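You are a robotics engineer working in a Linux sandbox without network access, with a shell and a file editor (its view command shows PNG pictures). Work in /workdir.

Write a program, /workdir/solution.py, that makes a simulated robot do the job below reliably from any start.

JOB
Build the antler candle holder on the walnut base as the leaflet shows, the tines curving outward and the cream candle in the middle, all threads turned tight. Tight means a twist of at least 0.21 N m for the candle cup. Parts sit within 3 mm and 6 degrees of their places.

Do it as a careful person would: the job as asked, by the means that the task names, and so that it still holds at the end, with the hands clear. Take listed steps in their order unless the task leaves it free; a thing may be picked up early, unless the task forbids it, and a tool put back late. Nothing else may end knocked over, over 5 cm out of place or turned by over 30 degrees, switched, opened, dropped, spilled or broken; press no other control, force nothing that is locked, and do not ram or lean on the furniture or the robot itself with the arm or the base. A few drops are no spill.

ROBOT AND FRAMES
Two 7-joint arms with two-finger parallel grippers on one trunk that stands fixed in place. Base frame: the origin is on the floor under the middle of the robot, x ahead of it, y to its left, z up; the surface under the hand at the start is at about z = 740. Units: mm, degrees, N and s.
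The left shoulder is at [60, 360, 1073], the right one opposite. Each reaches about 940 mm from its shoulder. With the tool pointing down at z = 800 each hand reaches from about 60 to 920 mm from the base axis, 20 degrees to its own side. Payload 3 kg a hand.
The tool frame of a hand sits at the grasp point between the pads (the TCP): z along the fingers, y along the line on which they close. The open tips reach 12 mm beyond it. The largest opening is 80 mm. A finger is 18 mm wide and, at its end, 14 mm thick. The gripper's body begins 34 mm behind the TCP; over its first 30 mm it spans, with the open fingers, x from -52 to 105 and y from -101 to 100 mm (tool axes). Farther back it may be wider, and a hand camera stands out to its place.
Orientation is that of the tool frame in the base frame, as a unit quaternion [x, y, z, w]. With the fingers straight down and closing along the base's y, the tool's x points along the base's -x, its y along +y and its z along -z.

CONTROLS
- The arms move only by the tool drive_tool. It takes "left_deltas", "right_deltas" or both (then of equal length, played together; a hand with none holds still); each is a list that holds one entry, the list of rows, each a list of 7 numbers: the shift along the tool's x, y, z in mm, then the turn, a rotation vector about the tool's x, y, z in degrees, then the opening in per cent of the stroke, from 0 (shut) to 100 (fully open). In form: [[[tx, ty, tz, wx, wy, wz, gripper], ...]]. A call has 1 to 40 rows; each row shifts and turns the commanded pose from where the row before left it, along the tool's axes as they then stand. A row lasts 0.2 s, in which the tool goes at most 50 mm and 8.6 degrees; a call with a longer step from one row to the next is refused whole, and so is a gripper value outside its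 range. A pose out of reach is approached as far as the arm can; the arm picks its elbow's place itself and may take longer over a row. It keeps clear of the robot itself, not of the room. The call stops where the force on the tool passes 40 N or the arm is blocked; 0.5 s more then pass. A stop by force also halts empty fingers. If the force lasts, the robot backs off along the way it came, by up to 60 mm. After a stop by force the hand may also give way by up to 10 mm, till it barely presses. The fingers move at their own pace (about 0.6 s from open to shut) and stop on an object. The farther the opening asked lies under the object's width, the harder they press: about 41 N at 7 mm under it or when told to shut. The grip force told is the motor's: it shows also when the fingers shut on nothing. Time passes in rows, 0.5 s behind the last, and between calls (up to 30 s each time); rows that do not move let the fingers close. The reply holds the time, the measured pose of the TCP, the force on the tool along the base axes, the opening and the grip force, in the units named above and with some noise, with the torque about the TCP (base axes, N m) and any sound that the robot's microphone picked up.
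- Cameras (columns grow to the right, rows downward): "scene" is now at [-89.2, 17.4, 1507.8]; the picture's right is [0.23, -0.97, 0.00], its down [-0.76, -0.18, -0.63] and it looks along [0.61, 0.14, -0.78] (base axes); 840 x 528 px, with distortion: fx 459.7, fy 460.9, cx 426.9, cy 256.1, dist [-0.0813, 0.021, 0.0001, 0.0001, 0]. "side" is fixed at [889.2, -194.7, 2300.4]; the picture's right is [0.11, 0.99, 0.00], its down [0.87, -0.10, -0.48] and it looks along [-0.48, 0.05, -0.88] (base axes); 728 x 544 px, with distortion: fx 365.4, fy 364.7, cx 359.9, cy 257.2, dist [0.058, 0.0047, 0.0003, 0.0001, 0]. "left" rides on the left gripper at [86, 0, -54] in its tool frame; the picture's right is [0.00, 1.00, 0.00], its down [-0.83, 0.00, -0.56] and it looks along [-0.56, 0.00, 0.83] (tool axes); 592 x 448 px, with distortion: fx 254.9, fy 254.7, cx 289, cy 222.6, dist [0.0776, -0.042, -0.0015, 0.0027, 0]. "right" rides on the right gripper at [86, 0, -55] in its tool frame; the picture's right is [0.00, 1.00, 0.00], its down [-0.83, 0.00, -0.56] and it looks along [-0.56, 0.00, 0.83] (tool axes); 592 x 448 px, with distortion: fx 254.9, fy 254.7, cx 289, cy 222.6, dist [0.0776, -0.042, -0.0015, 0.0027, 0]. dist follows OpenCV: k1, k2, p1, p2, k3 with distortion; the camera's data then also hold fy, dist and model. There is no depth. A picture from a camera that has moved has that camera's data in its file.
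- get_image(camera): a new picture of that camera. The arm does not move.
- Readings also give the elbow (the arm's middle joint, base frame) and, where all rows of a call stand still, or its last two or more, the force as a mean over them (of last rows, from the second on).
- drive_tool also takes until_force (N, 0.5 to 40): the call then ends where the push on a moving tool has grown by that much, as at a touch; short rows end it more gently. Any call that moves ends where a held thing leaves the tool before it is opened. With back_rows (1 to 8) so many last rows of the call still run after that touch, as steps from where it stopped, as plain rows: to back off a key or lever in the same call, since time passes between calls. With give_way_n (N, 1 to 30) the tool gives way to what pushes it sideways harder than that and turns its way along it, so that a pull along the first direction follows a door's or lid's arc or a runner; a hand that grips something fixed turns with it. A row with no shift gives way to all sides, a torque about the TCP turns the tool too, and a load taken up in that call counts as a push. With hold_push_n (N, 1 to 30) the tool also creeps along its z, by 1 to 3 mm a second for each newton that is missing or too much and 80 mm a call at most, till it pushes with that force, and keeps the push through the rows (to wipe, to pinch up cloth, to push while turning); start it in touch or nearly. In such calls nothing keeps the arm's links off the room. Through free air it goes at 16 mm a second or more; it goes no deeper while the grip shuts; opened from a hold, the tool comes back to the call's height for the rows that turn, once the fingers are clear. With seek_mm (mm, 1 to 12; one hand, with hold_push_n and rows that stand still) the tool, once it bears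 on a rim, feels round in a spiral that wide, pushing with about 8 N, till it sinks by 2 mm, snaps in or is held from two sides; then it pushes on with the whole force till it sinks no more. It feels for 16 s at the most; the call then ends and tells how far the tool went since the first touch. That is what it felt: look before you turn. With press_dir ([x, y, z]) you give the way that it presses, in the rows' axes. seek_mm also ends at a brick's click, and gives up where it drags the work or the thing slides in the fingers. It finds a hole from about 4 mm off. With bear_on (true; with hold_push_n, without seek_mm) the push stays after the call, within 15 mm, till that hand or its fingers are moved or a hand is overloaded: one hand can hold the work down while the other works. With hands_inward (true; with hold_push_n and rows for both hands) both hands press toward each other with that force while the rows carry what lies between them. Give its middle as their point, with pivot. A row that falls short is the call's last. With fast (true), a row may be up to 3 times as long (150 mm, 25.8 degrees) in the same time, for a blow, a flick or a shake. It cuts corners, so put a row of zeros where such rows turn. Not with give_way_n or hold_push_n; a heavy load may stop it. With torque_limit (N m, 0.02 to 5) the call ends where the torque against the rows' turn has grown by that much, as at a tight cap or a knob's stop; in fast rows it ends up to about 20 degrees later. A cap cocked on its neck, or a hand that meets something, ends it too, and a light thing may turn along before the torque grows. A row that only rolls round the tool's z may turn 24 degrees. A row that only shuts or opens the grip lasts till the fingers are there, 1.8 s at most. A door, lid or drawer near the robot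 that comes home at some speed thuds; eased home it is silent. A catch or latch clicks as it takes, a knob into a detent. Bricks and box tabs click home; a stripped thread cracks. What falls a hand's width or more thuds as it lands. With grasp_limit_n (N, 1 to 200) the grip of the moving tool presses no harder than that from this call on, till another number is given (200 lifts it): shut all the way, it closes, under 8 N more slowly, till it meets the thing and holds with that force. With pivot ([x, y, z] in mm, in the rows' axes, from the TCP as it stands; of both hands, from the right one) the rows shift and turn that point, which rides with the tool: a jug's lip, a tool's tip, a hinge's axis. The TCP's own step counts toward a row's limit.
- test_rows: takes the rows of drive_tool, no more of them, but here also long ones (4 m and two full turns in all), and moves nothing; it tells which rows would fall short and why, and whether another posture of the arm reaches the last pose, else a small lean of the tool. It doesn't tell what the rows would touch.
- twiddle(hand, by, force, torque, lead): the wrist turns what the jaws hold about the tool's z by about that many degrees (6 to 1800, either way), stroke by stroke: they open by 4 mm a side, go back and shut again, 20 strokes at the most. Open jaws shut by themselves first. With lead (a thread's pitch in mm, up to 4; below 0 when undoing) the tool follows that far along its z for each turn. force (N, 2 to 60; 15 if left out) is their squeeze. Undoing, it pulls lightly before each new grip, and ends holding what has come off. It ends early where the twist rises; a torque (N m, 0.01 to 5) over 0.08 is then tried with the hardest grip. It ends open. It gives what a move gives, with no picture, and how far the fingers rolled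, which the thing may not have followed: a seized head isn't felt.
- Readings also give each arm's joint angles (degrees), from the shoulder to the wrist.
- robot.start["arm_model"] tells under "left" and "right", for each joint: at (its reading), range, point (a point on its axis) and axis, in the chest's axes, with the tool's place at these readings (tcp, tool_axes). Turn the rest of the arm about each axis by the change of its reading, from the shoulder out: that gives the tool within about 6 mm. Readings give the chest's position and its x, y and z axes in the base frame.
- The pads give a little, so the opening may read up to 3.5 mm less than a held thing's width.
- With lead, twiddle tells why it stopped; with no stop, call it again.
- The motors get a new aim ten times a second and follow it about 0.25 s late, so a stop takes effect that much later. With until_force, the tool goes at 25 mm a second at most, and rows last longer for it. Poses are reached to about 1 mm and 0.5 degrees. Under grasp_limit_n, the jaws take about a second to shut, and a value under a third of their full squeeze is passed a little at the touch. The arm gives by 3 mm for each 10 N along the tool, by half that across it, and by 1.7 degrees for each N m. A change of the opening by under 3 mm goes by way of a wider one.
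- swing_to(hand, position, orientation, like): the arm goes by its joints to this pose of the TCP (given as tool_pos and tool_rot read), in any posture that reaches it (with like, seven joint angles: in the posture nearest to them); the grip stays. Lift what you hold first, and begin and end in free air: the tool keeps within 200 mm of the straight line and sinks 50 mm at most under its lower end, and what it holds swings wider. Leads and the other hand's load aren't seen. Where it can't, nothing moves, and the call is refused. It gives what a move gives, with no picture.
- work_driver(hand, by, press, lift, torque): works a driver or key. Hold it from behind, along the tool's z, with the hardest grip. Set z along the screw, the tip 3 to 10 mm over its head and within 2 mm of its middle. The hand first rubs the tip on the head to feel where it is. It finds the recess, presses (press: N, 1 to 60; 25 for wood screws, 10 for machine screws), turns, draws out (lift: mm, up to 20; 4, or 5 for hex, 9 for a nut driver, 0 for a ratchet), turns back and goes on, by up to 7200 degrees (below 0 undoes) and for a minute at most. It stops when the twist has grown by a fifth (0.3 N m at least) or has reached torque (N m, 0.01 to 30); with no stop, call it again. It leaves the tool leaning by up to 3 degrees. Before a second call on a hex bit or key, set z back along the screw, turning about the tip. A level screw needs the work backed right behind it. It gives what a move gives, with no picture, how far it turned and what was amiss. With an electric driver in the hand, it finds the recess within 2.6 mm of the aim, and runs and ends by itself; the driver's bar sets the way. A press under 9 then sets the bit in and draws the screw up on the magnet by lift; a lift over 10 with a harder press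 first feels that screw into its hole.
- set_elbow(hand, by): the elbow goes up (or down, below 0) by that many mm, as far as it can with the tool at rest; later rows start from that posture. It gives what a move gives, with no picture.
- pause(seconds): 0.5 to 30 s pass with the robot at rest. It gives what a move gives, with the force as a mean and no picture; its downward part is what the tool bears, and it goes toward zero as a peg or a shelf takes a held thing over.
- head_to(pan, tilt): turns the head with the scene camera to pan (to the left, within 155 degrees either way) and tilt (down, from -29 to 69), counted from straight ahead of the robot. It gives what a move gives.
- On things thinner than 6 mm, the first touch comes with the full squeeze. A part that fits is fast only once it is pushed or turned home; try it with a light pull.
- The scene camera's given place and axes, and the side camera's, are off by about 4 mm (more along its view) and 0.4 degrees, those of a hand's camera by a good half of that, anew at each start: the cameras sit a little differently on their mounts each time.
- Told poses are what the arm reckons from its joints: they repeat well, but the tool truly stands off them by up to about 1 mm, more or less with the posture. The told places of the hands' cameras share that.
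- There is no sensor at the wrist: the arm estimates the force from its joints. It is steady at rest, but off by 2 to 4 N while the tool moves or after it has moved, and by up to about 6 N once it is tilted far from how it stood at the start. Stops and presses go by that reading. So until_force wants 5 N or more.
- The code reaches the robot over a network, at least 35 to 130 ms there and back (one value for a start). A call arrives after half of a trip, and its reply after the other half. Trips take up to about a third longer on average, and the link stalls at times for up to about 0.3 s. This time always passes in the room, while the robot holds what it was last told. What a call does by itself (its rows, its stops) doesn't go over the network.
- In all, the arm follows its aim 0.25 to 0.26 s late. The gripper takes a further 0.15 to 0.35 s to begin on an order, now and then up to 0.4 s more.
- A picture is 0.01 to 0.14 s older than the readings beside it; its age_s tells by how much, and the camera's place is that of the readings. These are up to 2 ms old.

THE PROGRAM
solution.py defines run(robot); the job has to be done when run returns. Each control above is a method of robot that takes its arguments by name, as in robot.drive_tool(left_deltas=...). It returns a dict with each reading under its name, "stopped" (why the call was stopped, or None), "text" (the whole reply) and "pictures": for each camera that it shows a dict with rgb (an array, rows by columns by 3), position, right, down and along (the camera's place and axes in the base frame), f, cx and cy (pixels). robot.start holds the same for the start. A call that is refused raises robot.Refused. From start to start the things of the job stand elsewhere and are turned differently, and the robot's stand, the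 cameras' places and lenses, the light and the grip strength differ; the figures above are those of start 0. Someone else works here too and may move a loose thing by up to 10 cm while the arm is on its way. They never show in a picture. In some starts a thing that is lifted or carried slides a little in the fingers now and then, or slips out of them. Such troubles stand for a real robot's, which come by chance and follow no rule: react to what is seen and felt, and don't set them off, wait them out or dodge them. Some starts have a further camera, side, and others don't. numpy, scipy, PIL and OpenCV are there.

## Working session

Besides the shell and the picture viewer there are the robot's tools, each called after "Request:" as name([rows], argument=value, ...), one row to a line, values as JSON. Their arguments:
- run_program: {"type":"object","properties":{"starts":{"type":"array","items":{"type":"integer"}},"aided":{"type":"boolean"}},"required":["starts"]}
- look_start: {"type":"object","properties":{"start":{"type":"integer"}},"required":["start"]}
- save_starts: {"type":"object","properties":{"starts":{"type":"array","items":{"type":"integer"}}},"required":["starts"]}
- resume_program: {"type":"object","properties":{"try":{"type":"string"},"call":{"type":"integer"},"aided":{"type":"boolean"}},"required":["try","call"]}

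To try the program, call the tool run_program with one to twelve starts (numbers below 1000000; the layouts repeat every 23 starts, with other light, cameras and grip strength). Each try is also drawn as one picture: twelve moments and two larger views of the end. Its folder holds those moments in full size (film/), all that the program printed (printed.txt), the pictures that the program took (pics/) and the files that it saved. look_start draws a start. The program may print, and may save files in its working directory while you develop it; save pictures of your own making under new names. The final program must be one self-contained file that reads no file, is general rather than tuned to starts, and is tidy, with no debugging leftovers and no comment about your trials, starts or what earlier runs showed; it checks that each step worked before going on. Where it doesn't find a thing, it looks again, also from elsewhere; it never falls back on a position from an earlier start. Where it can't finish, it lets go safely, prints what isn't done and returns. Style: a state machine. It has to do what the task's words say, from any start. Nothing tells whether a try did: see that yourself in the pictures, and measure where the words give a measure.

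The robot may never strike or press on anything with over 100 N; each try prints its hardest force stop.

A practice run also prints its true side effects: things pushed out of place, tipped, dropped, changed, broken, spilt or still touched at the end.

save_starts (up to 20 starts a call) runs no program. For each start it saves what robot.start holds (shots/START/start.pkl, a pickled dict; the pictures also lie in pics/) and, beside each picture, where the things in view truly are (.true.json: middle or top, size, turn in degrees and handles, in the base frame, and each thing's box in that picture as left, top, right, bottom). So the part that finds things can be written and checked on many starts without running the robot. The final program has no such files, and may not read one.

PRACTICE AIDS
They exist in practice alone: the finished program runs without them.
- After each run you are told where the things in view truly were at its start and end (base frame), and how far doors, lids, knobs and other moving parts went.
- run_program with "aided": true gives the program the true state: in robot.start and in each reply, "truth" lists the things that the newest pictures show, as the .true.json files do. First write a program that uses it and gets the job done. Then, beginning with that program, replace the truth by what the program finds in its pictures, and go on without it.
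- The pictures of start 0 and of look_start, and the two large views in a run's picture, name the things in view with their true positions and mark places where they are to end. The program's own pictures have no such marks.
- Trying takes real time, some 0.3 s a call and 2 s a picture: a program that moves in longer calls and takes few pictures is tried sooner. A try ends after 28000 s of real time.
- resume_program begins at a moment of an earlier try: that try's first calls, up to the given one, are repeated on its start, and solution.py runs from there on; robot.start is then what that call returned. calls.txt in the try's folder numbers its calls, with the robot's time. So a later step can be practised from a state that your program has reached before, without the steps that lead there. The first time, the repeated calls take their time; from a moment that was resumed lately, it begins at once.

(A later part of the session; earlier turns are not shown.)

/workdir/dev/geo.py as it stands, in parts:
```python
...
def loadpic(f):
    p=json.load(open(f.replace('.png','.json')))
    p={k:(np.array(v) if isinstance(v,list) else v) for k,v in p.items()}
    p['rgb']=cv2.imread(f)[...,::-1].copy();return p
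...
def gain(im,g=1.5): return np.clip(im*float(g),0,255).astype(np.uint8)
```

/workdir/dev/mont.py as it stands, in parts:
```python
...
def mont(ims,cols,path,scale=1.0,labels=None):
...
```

```bash
cd /workdir && ls && ls dev runs v && cat dev/xlib.py && cat dev/geo.py
```

```text
dev
pics
runs
shots
solution.py
start0
v
dev:
e1.py
e2.py
e3.py
e4.py
e5.py
e6.py
geo.py
m1.py
m2.py
mont.py
xlib.py

runs:
003_start0
004_start0
005_start0
006_start0
006_start20
006_start21
006_start4
006_start7
006_start8
007_start0
007_start23
007_start3
007_start46
008_start46
009_start46

v:
a.png
b.png
list.txt
sc0.png
sc12.png
sc18.png
sc6.png
si0.png
si12.png
import numpy as np, cv2, pickle, time
from scipy.spatial.transform import Rotation as Rot
np.set_printoptions(suppress=True,precision=2,linewidth=170)
DOWN=np.diag([-1.,1,-1])
def rot(axis,deg):
    a=np.asarray(axis,float);return Rot.from_rotvec(a/np.linalg.norm(a)*np.radians(deg)).as_matrix()
def Rz(d): return rot([0,0,1],d)
def Ry(d): return rot([0,1,0],d)
def Rx(d): return rot([1,0,0],d)
CP=np.array([86,0,-54.5]);CA=np.array([-.5627,0,.8267])
def log(*a):
    with open('log.txt','a') as f: print(*a,file=f)
class X:
    def __init__(s,robot):
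        s.r=robot;s.last=robot.start;s.g={h:min(100,robot.start[h+'_gripper_width']/.8) if robot.start[h+'_gripper_force']<1 else 0 for h in('left','right')}
        s.cmd={h:s.pose(h) for h in s.g};s.pics=[];s.n=0
    def pose(s,h): return np.array(s.last[h+'_tool_pos']),Rot.from_quat(s.last[h+'_tool_rot']).as_matrix()
    def call(s,name,show=None,**k):
        r=getattr(s.r,name)(**k);s.n+=1
        if 'left_tool_pos' in r: s.last=r
        if show:
            h=show
            extra=[l for l in r['text'].split('\n') if not l.startswith(('left_','right_','left joints','right joints','chest','head','t:','stops so'))]
            if r['stopped'] or 'out of reach' in r['text'] or name not in('drive_tool','pause') or 'hold_push_n' in k: s.cmd[h]=s.pose(h)
            log(s.n,h[0],name[:5],{a:b for a,b in k.items() if 'deltas' not in a} or '','t',r.get('t'),'p',r.get(h+'_tool_pos'),'F',r.get(h+'_contact_force'),'T',r.get(h+'_torque'),'w',r.get(h+'_gripper_width'),r.get(h+'_gripper_force'),'q',np.round(r[h+'_joint angles']).astype(int),extra or '')
        return r
    def rows(s,h,p1,R1,step=40,ang=8,g=None):
        p0,R0=s.cmd[h];p1=np.array(p1,float)
        if R1 is None:R1=R0
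        w=Rot.from_matrix(R0.T@R1).as_rotvec()
        n=int(max(1,np.ceil(np.linalg.norm(p1-p0)/step),np.ceil(np.degrees(np.linalg.norm(w))/ang)))
        if g is not None:s.g[h]=g
        out=[];R=R0
        for i in range(n):
            out.append([*map(float,R.T@(p1-p0)/n),*map(float,np.degrees(w)/n),float(s.g[h])]);R=R@Rot.from_rotvec(w/n).as_matrix()
        s.cmd[h]=(p1,R1)
        return out
    def move(s,h,p,R=None,step=40,ang=8,g=None,**k):
        rows=s.rows(h,p,R,step,ang,g)
        while rows:
            r=s.call('drive_tool',show=h,**{h+'_deltas':[rows[:40]]},**k);rows=rows[40:]
            if r['stopped']:break
        return r
    def by(s,h,d,**k): return s.move(h,s.cmd[h][0]+d,**k)
    def still(s,h,n=1,g=None,**k):
        if g is not None:s.g[h]=g
        return s.call('drive_tool',show=h,**{h+'_deltas':[[[0,0,0,0,0,0,float(s.g[h])]]*n]},**k)
    def pic(s,c,tag=''):
        r=s.call('get_image',camera=c);p=r['pictures'][c];s.truth=r.get('truth')
        s.pics.append((c,p,{a:b for a,b in s.last.items() if a!='pictures'},tag,s.truth));return p
    def save(s): pickle.dump(s.pics,open('pics.pkl','wb'))
    def look(x,h,c,dist,tilt,yaw=0,tag=''):
        R=Rz(yaw)@Ry(-tilt)@DOWN
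        x.move(h,np.array(c)-R@(CP+CA*dist),R);x.call('pause',seconds=.5);return x.pic(h,tag)
import numpy as np,cv2,json,glob,pickle
def KD(p): return np.array([[p['f'],0,p['cx']],[0,p.get('fy',p['f']),p['cy']],[0,0,1.]]),np.array(p.get('dist',np.zeros(5)),float)
def proj(p,P):
    P=np.asarray(P,float); d=P-np.array(p['position'])
    z=d@np.array(p['along']);x=d@np.array(p['right'])/z;y=d@np.array(p['down'])/z
    k1,k2,p1,p2,k3=p['dist'];r=x*x+y*y;s=1+k1*r+k2*r*r+k3*r**3
    u=x*s+2*p1*x*y+p2*(r+2*x*x);v=y*s+p1*(r+2*y*y)+2*p2*x*y
    o=np.stack([p['f']*u+p['cx'],p['fy']*v+p['cy']],-1)
    o[(z<1)|(r>2.6)]=-1000
    return o
def ortho(p,x0,x1,y0,y1,z,res=1):
    xs=np.arange(x1,x0,-res);ys=np.arange(y1,y0,-res)
    X,Y=np.meshgrid(xs,ys,indexing='ij')
    uv=proj(p,np.stack([X,Y,X*0+z],-1)).astype(np.float32)
    return cv2.remap(p['rgb'],uv[...,0],uv[...,1],cv2.INTER_CUBIC)
def truth(s):
    T={}
    for f in glob.glob(f'/workdir/shots/{s}/pics/*.true.json'):
        for t in json.load(open(f))['things']: T[(t['name'],tuple(t['centre']))]=t
    return [T[k] for k in sorted(T)]
def start(s): return pickle.load(open(f'/workdir/shots/{s}/start.pkl','rb'))
def loadpic(f):
    p=json.load(open(f.replace('.png','.json')))
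    p={k:(np.array(v) if isinstance(v,list) else v) for k,v in p.items()}
    p['rgb']=cv2.imread(f)[...,::-1].copy();return p
def ray(p,uv):
    K,D=KD(p);uv=np.asarray(uv,float)
    n=cv2.undistortPointsIter(uv.reshape(-1,1,2),K,D,None,None,(3,50,1e-8)).reshape(uv.shape)
    d=n[...,:1]*p['right']+n[...,1:]*p['down']+p['along'];return d/np.linalg.norm(d,axis=-1,keepdims=True)
def onz(p,uv,z):
    d=ray(p,uv);return p['position']+d*((z-p['position'][2])/d[...,2:])
def tri(ps,uvs):
    A=np.zeros((3,3));b=np.zeros(3)
    for p,uv in zip(ps,uvs):
        d=ray(p,uv);M=np.eye(3)-np.outer(d,d);A+=M;b+=M@p['position']
    return np.linalg.solve(A,b)
def virt(p,c,half,n,up=(0,0,1)):
    """virtual camera looking at c; half = half size in mm at c; returns picture dict"""
    c=np.array(c,float);a=c-p['position'];d=np.linalg.norm(a);a/=d
    r=np.cross(a,up);r/=np.linalg.norm(r);dn=np.cross(a,r)
    t=(np.arange(n)-(n-1)/2)*2*half/n
    P=c+t[None,:,None]*r+t[:,None,None]*dn
    uv=proj(p,P).astype(np.float32)
    return dict(rgb=cv2.remap(p['rgb'],uv[...,0],uv[...,1],cv2.INTER_CUBIC),position=p['position'],right=r,down=dn,along=a,f=d*n/2/half,fy=d*n/2/half,cx=(n-1)/2,cy=(n-1)/2,dist=np.zeros(5))
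def gain(im,g=1.5): return np.clip(im*float(g),0,255).astype(np.uint8)
```

```bash
cd /workdir && cat dev/mont.py dev/m1.py dev/m2.py dev/e4.py dev/e5.py dev/e6.py
```

```text
import sys,pickle,numpy as np,cv2
def mont(ims,cols,path,scale=1.0,labels=None):
    out=[]
    for i,im in enumerate(ims):
        im=np.ascontiguousarray(im)
        if scale!=1: im=cv2.resize(im,None,fx=scale,fy=scale,interpolation=cv2.INTER_AREA if scale<1 else cv2.INTER_CUBIC)
        else: im=im.copy()
        if labels: cv2.putText(im,str(labels[i]),(4,16),0,0.55,(255,255,0),1)
        out.append(im)
    H=max(o.shape[0] for o in out);W=max(o.shape[1] for o in out)
    rows=(len(out)+cols-1)//cols
    M=np.zeros((rows*H,cols*W,3),np.uint8)
    for i,o in enumerate(out):
        M[(i//cols)*H:(i//cols)*H+o.shape[0],(i%cols)*W:(i%cols)*W+o.shape[1]]=o
    cv2.imwrite(path,M[...,::-1])
import sys;sys.path.insert(0,'dev')
from mont import *
from geo import *
from scipy.optimize import least_squares
from scipy.spatial.transform import Rotation as Rot
P=[loadpic(f) for f in sorted(glob.glob('runs/004_start0/pics/*left.png'))[1:]]
def dark(p,c,r=5):
    c=np.array(c,float)
    for it in range(3):
        h=14;res=.25
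        t=np.arange(-h,h+.01,res);X,Y=np.meshgrid(t,t,indexing='ij')
        uv=proj(p,c+np.stack([X,Y,0*X],-1)).astype(np.float32)
        g=cv2.remap(p['rgb'].astype(np.float32)[...,0],uv[...,0],uv[...,1],cv2.INTER_LINEAR)
        if uv.min()<0 or uv[...,0].max()>591: return None
        th=(np.median(g)+np.percentile(g,3))/2
        n,l,st,ce=cv2.connectedComponentsWithStats((g<th).astype(np.uint8))
        k=1+np.argmax(st[1:,4]);c=c+[ce[k][1]*res-h,ce[k][0]*res-h,0]
    d=2*np.sqrt(st[k,4]/np.pi)*res
    return (proj(p,c[None])[0],d) if abs(d-2*r)<1.5 else None
H=[[624+a*29,117+b*50,775] for a in(-1,1) for b in(-1,1)]
obs=[]
for i in range(9,15):
    for j,h in enumerate(H):
        o=dark(P[i],h)
        if o: obs.append((i,j,o[0]));print(i,j,round(o[1],2),end='; ')
print()
for j in range(4):
    print(tri([P[i] for i,k,u in obs if k==j],[u for i,k,u in obs if k==j]).round(2))
for x in (588,642,696,750):
    oo=[(i,dark(P[i],[x,425,765])) for i in (30,31,32,33,11)];oo=[o for o in oo if o[1]]
    print(len(oo),tri([P[i] for i,o in oo],[o[0] for i,o in oo]).round(2),[round(o[1],1) for i,o in oo])
def uv(X,Y): return (591-X%592,447-Y%448)
print(tri([P[9],P[10],P[11],P[12]],[uv(152,203),uv(760,167),uv(1460,205),uv(281,614)]))
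print(tri([P[9],P[10],P[11]],[uv(302,188),uv(896,131),uv(1630,189)]))
print(tri([P[30],P[32]],[uv(822,726),uv(1404,866)]),tri([P[30],P[32]],[uv(830,486),uv(1421,588)]),tri([P[30],P[32]],[uv(954,485),uv(1550,587)]))
import sys;sys.path.insert(0,'dev')
from mont import *
from geo import *
np.set_printoptions(suppress=True,precision=2,linewidth=170)
def chroma(rgb,s=0.8):
    L=np.log(cv2.GaussianBlur(rgb.astype(np.float32),(0,0),s)+3)
    return np.stack([L[...,0]-L[...,1],L[...,2]-L[...,1],L[...,1]],-1)
def tablecol(p):
    X,Y=np.meshgrid(np.arange(300,820,8.),np.arange(-300,500,8.))
    uv=proj(p,np.stack([X,Y,X*0+740],-1).reshape(-1,3)).round().astype(int)
    H,W=p['rgb'].shape[:2];ok=(uv[:,0]>=0)&(uv[:,0]<W)&(uv[:,1]>=0)&(uv[:,1]<H)
    c=chroma(p['rgb'],1.5)[uv[ok,1],uv[ok,0]]
    s=c[:,0]+0.5*c[:,1]
    m=np.median(c[c[:,0]<np.percentile(c[:,0],25)],0)
    for i in range(5):
        k=np.linalg.norm(c[:,:2]-m[:2],axis=1)<0.08;m=np.median(c[k],0)
    return m,chroma(p['rgb'])[uv[ok,1],uv[ok,0]][k].std(0)
if __name__=='__main__':
  ims=[];M=[]
  for s in range(40):
    d=start(s)
    for c in('scene','left','right'):
        p=d['pictures'][c];m,sd=tablecol(p);M.append(np.r_[m,sd])
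        if (s,c) in((1,'right'),(5,'scene'),(7,'left'),(21,'left')):
            C=chroma(p['rgb'])-m
            ims+=[gain(p['rgb'],1.3)[:448,-592:],cv2.applyColorMap(np.clip(128+C[...,0]*400,0,255).astype(np.uint8),cv2.COLORMAP_JET)[:448,-592:,::-1],cv2.applyColorMap(np.clip(128+C[...,1]*400,0,255).astype(np.uint8),cv2.COLORMAP_JET)[:448,-592:,::-1]]
  print(np.percentile(M,[0,10,50,90,100],axis=0).round(3))
  mont(ims,3,'v/a.png',.8)
def proj(p,P):
    P=np.asarray(P,float); d=P-np.array(p['position'])
    z=d@np.array(p['along']);x=d@np.array(p['right'])/z;y=d@np.array(p['down'])/z
    k1,k2,p1,p2,k3=p['dist'];r=x*x+y*y;s=1+k1*r+k2*r*r+k3*r**3
    u=x*s+2*p1*x*y+p2*(r+2*x*x);v=y*s+p1*(r+2*y*y)+2*p2*x*y
    o=np.stack([p['f']*u+p['cx'],p['fy']*v+p['cy']],-1)
    o[(z<1)|(r>2.6)]=-1000
    return o
def wall(start):
    X,Y=np.meshgrid(np.arange(300,900,4.),np.arange(-300,1000,2.),indexing='ij');G=0
    for c in('scene','left'):
        p=start['pictures'][c];L=np.log(cv2.GaussianBlur(p['rgb'].astype(np.float32),(0,0),1.2)+3)
        uv=proj(p,np.stack([X,Y,X*0+740],-1)).astype(np.float32)
        a=cv2.remap(L[...,0]-L[...,1],uv[...,0],uv[...,1],cv2.INTER_LINEAR,borderValue=9)
        G=G|(a<np.percentile(a[a<2],15)+.06)
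    return Y[0][np.nonzero(G.mean(0)>.3)[0].max()]
CP=np.array([86,0,-54.5])
def run(robot):
    x=X(robot);w=wall(robot.start);print('wall',w,time.time()%10000)
    R=Ry(15)@DOWN
    cmd={h:x.pose(h) for h in('left','right')}
    yw=w-170
    seq=[((430,130),(430,-280)),((700,130),(700,-280)),((700,min(yw,380)),(660,-70)),((430,min(yw,380)),(430,-70))]
    if yw>450: seq+=[((430,yw),None),((680,yw),None)]
    log=[]
    for L,Rr in seq:
        goal={h:np.array([*c,1110])-R@CP for h,c in(('left',L),('right',Rr)) if c}
        n=int(max(np.linalg.norm(goal[h]-cmd[h][0]) for h in goal)/30)+2;k={}
        s=np.diff(.5-.5*np.cos(np.linspace(0,np.pi,n+1)))
        for h in goal:
            p0,R0=cmd[h];wv=Rot.from_matrix(R0.T@R).as_rotvec();rows=[]
            for f in s:
                rows.append([*map(float,R0.T@(goal[h]-p0)*f),*map(float,np.degrees(wv)*f),100]);R0=R0@Rot.from_rotvec(wv*f).as_matrix()
            k[h+'_deltas']=[rows];cmd[h]=(goal[h],R)
        t0=time.time();r=robot.drive_tool(**k);t1=time.time();r2=robot.pause(seconds=1);t2=time.time()
        for h in goal:
            p=robot.get_image(camera=h)['pictures'][h];Rm=Rot.from_quat(r2[h+'_tool_rot']).as_matrix()
            log.append((h,p,{a:b for a,b in r2.items() if a!='pictures'}))
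            print(h[0],(r[h+'_tool_pos']-goal[h]).round(1),(r2[h+'_tool_pos']-goal[h]).round(1),(Rm.T@(p['position']-r2[h+'_tool_pos'])).round(1),Rot.from_matrix(R.T@Rm).as_rotvec(degrees=True).round(1),r2[h+'_elbow'])
        print('t',r['t'],r2['t'],'real %.1f %.1f %.1f'%(t1-t0,t2-t1,time.time()-t2),r['stopped'])
    pickle.dump(log,open('survey.pkl','wb'));print(time.time()%10000)
def calib(x):
    for h,o,park in(('left','right',[400,-350,1050]),('right','left',[400,380,1050])):
        x.move(o,park,DOWN)
        x.move(h,[380,100 if h=='left' else -150,900],Ry(25)@DOWN);x.call('pause',seconds=.5);x.pic(h,'fingers')
        x.still(h,1,g=40);x.pic(h,'fingers');x.still(h,1,g=100)
        x.move(h,[600,80,980],DOWN)
        for dist,tilt,yaw in((230,-15,0),(300,-10,0),(240,5,0),(230,-10,50),(230,-10,100),(240,-5,-50),(240,-5,-100)):
            x.look(h,[624,117 if h=='left' else 80,780],dist,tilt,yaw,'holes')
        x.move(h,[500,80,1050],DOWN)
def shape(x):
    x.move('right',[450,-250,1050],DOWN);x.move('left',[500,200,950],DOWN)
    x.look('right',[500,200,1010],300,56,90,'hand')
    x.move('left',[500,200,950],Rz(90)@DOWN);x.pic('right','hand')
    x.move('left',[500,200,950],Rz(-90)@DOWN,g=0) ;x.pic('right','hand')
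def near(x):
    x.move('left',[500,150,1100],DOWN,g=40)
    R=Rz(90)@Ry(-75)@DOWN;P=np.array([500,100,950.])
    x.move('right',P-[0,250,0],R,g=20);x.move('right',P,R)
    a=-R[:,0]
    for yaw in(0,90):
        L=Rx(-15)@Rz(yaw)@DOWN
        x.move('left',P+a*120,L);x.move('left',P+a*33,L,step=10,until_force=8);x.pic('left','near');x.pic('right','near');x.pic('scene','near');x.move('left',P+a*120,L)
def probe(x):
    h='left';x.move('right',[400,-350,1050],DOWN)
    for yaw,th,g,y0 in((0,0,100,420),(0,0,0,420),(0,20,0,440),(0,40,0,470),(45,20,0,440),(45,45,0,470),(90,60,0,510),(90,45,0,510),(90,30,0,500),(90,15,0,490),(90,0,0,470),(0,0,0,0),(-90,0,0,420),(-90,30,0,440),(-90,55,0,470)):
        R=Rx(th)@Rz(yaw)@DOWN
        x.move(h,[560,370,900],R,g=g)
        if not y0: continue
        x.move(h,[560,y0,900],R);x.move(h,[560,570,900],R,step=4,until_force=5)
        log('PROBE',yaw,th,g,x.pose(h)[0],R.T@[0,1,0],x.last['left_contact_force'],x.last['left_elbow']);x.move(h,[560,400,900],R)
def cup(x):
    x.move('left',[400,380,1000],DOWN)
    def put(h,src,zg,w,stud,top,yaw=0,z0=740,**k):
        R=Rz(yaw)@DOWN
        x.move(h,[*src,920],R,g=min(100,(w+24)/.8));x.move(h,[*src,zg],R,step=25)
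        x.still(h,1,g=0);x.pic(h,'held')
        x.move(h,[*src,950],R);s=np.array(stud)
        x.move(h,[*s,950],R);x.move(h,[*s,top+zg-z0+6],R,step=15)
        x.move(h,[*s,top+zg-z0-k.get('depth',50)],R,step=3,until_force=6);x.pic(h,'put')
    def rel(h,w):
        x.still(h,1,g=min(100,(w+16)/.8));p,R=x.pose(h);x.move(h,[p[0],p[1],950],R)
    h='right'
    put(h,[543,-212],764,30,[624,17],827);rel(h,30)
    put(h,[540,-114],753.5,56,[624,17],827);rel(h,56)
    put(h,CUP,764,30,[624,17],827)
    for i in range(3):
        r=x.call('twiddle',show=h,hand=h,by=1800,lead=1.25,torque=.3,force=15);x.pic(h,'tw');log([t for t in x.truth if 'base' in t['name']] if isinstance(x.truth,list) else x.truth)
        if 'twist' in r['text']: break
    p,R=x.pose(h);x.still(h,1,g=0)
    x.move(h,p,R@Rz(30),ang=2,torque_limit=.5);x.call('pause',show=h,seconds=.5);x.pic(h,'tw')
    rel(h,30);x.move(h,[450,-250,1000],DOWN)
    h='left';put(h,[669,370],806,22,[624,17],848,z0=745,depth=30)
    x.still(h,5,hold_push_n=15);x.by(h,[0,0,4],step=.5,until_force=5);x.by(h,[0,0,-6],step=1,until_force=8);rel(h,22);x.pic(h);x.pic('scene')
def run(robot):
    x=X(robot);k=robot.start['pictures']['scene']['f']
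    try:
        if abs(k-459.7)<.05: calib(x);shape(x)
        elif abs(k-400.0)<.05: probe(x)
        elif abs(k-422.3)<.05: near(x);x.move('left',[400,380,1100],DOWN);x.move('right',[450,-250,1050],DOWN);calib(x)
        else: cup(x)
    finally: x.save()
CUP=[705.2, -107.3]
def run(robot):
    x=X(robot);h='right'
    def roll(deg,step,lead=0,**k):
        n=int(np.ceil(abs(deg)/step));r=x.call('drive_tool',show=h,right_deltas=[[[0,0,lead*deg/n/360,0,0,deg/n,float(x.g[h])]]*n],**k);x.cmd[h]=x.pose(h);return r
    def base():
        x.pic(h,'tw');log([(t['centre'],t['yaw']) for t in x.truth if t['centre'][2]>790])
    def tq(n=3):
        T=[x.call('pause',seconds=1)['right_torque'][2] for i in range(n)];log('   TQ',T,round(np.mean(T),2))
    try:
        x.still(h,1,g=50);x.by(h,[0,0,-2]);roll(-170,24)
        for i in range(7):
            x.still(h,1,g=0,grasp_limit_n=8)
            r=roll(288,24,1.25);base()
            x.still(h,1,g=50);roll(-288 if i<6 else -200,24,1.25)
        tq(6)
        log([x.call('pause',seconds=4)['right_torque'][2] for i in range(4)])
        for f in (8,14,20,200,200):
            x.still(h,1,g=0,grasp_limit_n=f);tq()
            roll(24,3,hold_push_n=min(f*.5,12),torque_limit=.4 if f>8 else 1);tq()
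            roll(12,2);tq()
            base();x.still(h,1,g=50);tq()
            x.by(h,[0,0,4]);x.cmd[h]=x.pose(h);x.move(h,[624,17,844]);
    finally: x.save()
```

View /workdir/start0/pics/000_scene.png

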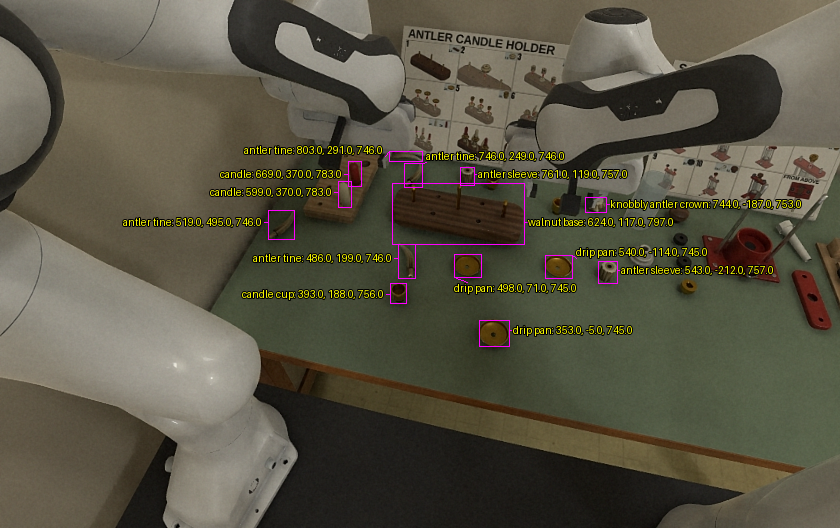

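```bash
cd /workdir && cat > /tmp/a.py <<'E'
import sys;sys.path.insert(0,'dev')
from mont import *
from geo import *
S=pickle.load(open('runs/006_start0/survey.pkl','rb'))
print(len(S))
mont([gain(p['rgb'][::-1,::-1],1.3) for h,p,r in S],3,'v/a.png',1,[h+str(np.round(p['position'])) for h,p,r in S])
fs=sorted(glob.glob('runs/004_start0/pics/*.png'));print(len(fs))
mont([gain(loadpic(f)['rgb'][::-1,::-1],1.3)[:448,:592] for f in fs],8,'v/b.png',.42,[f.split('/')[-1][:6] for f in fs])
E
python /tmp/a.py
```

```text
8
46
```

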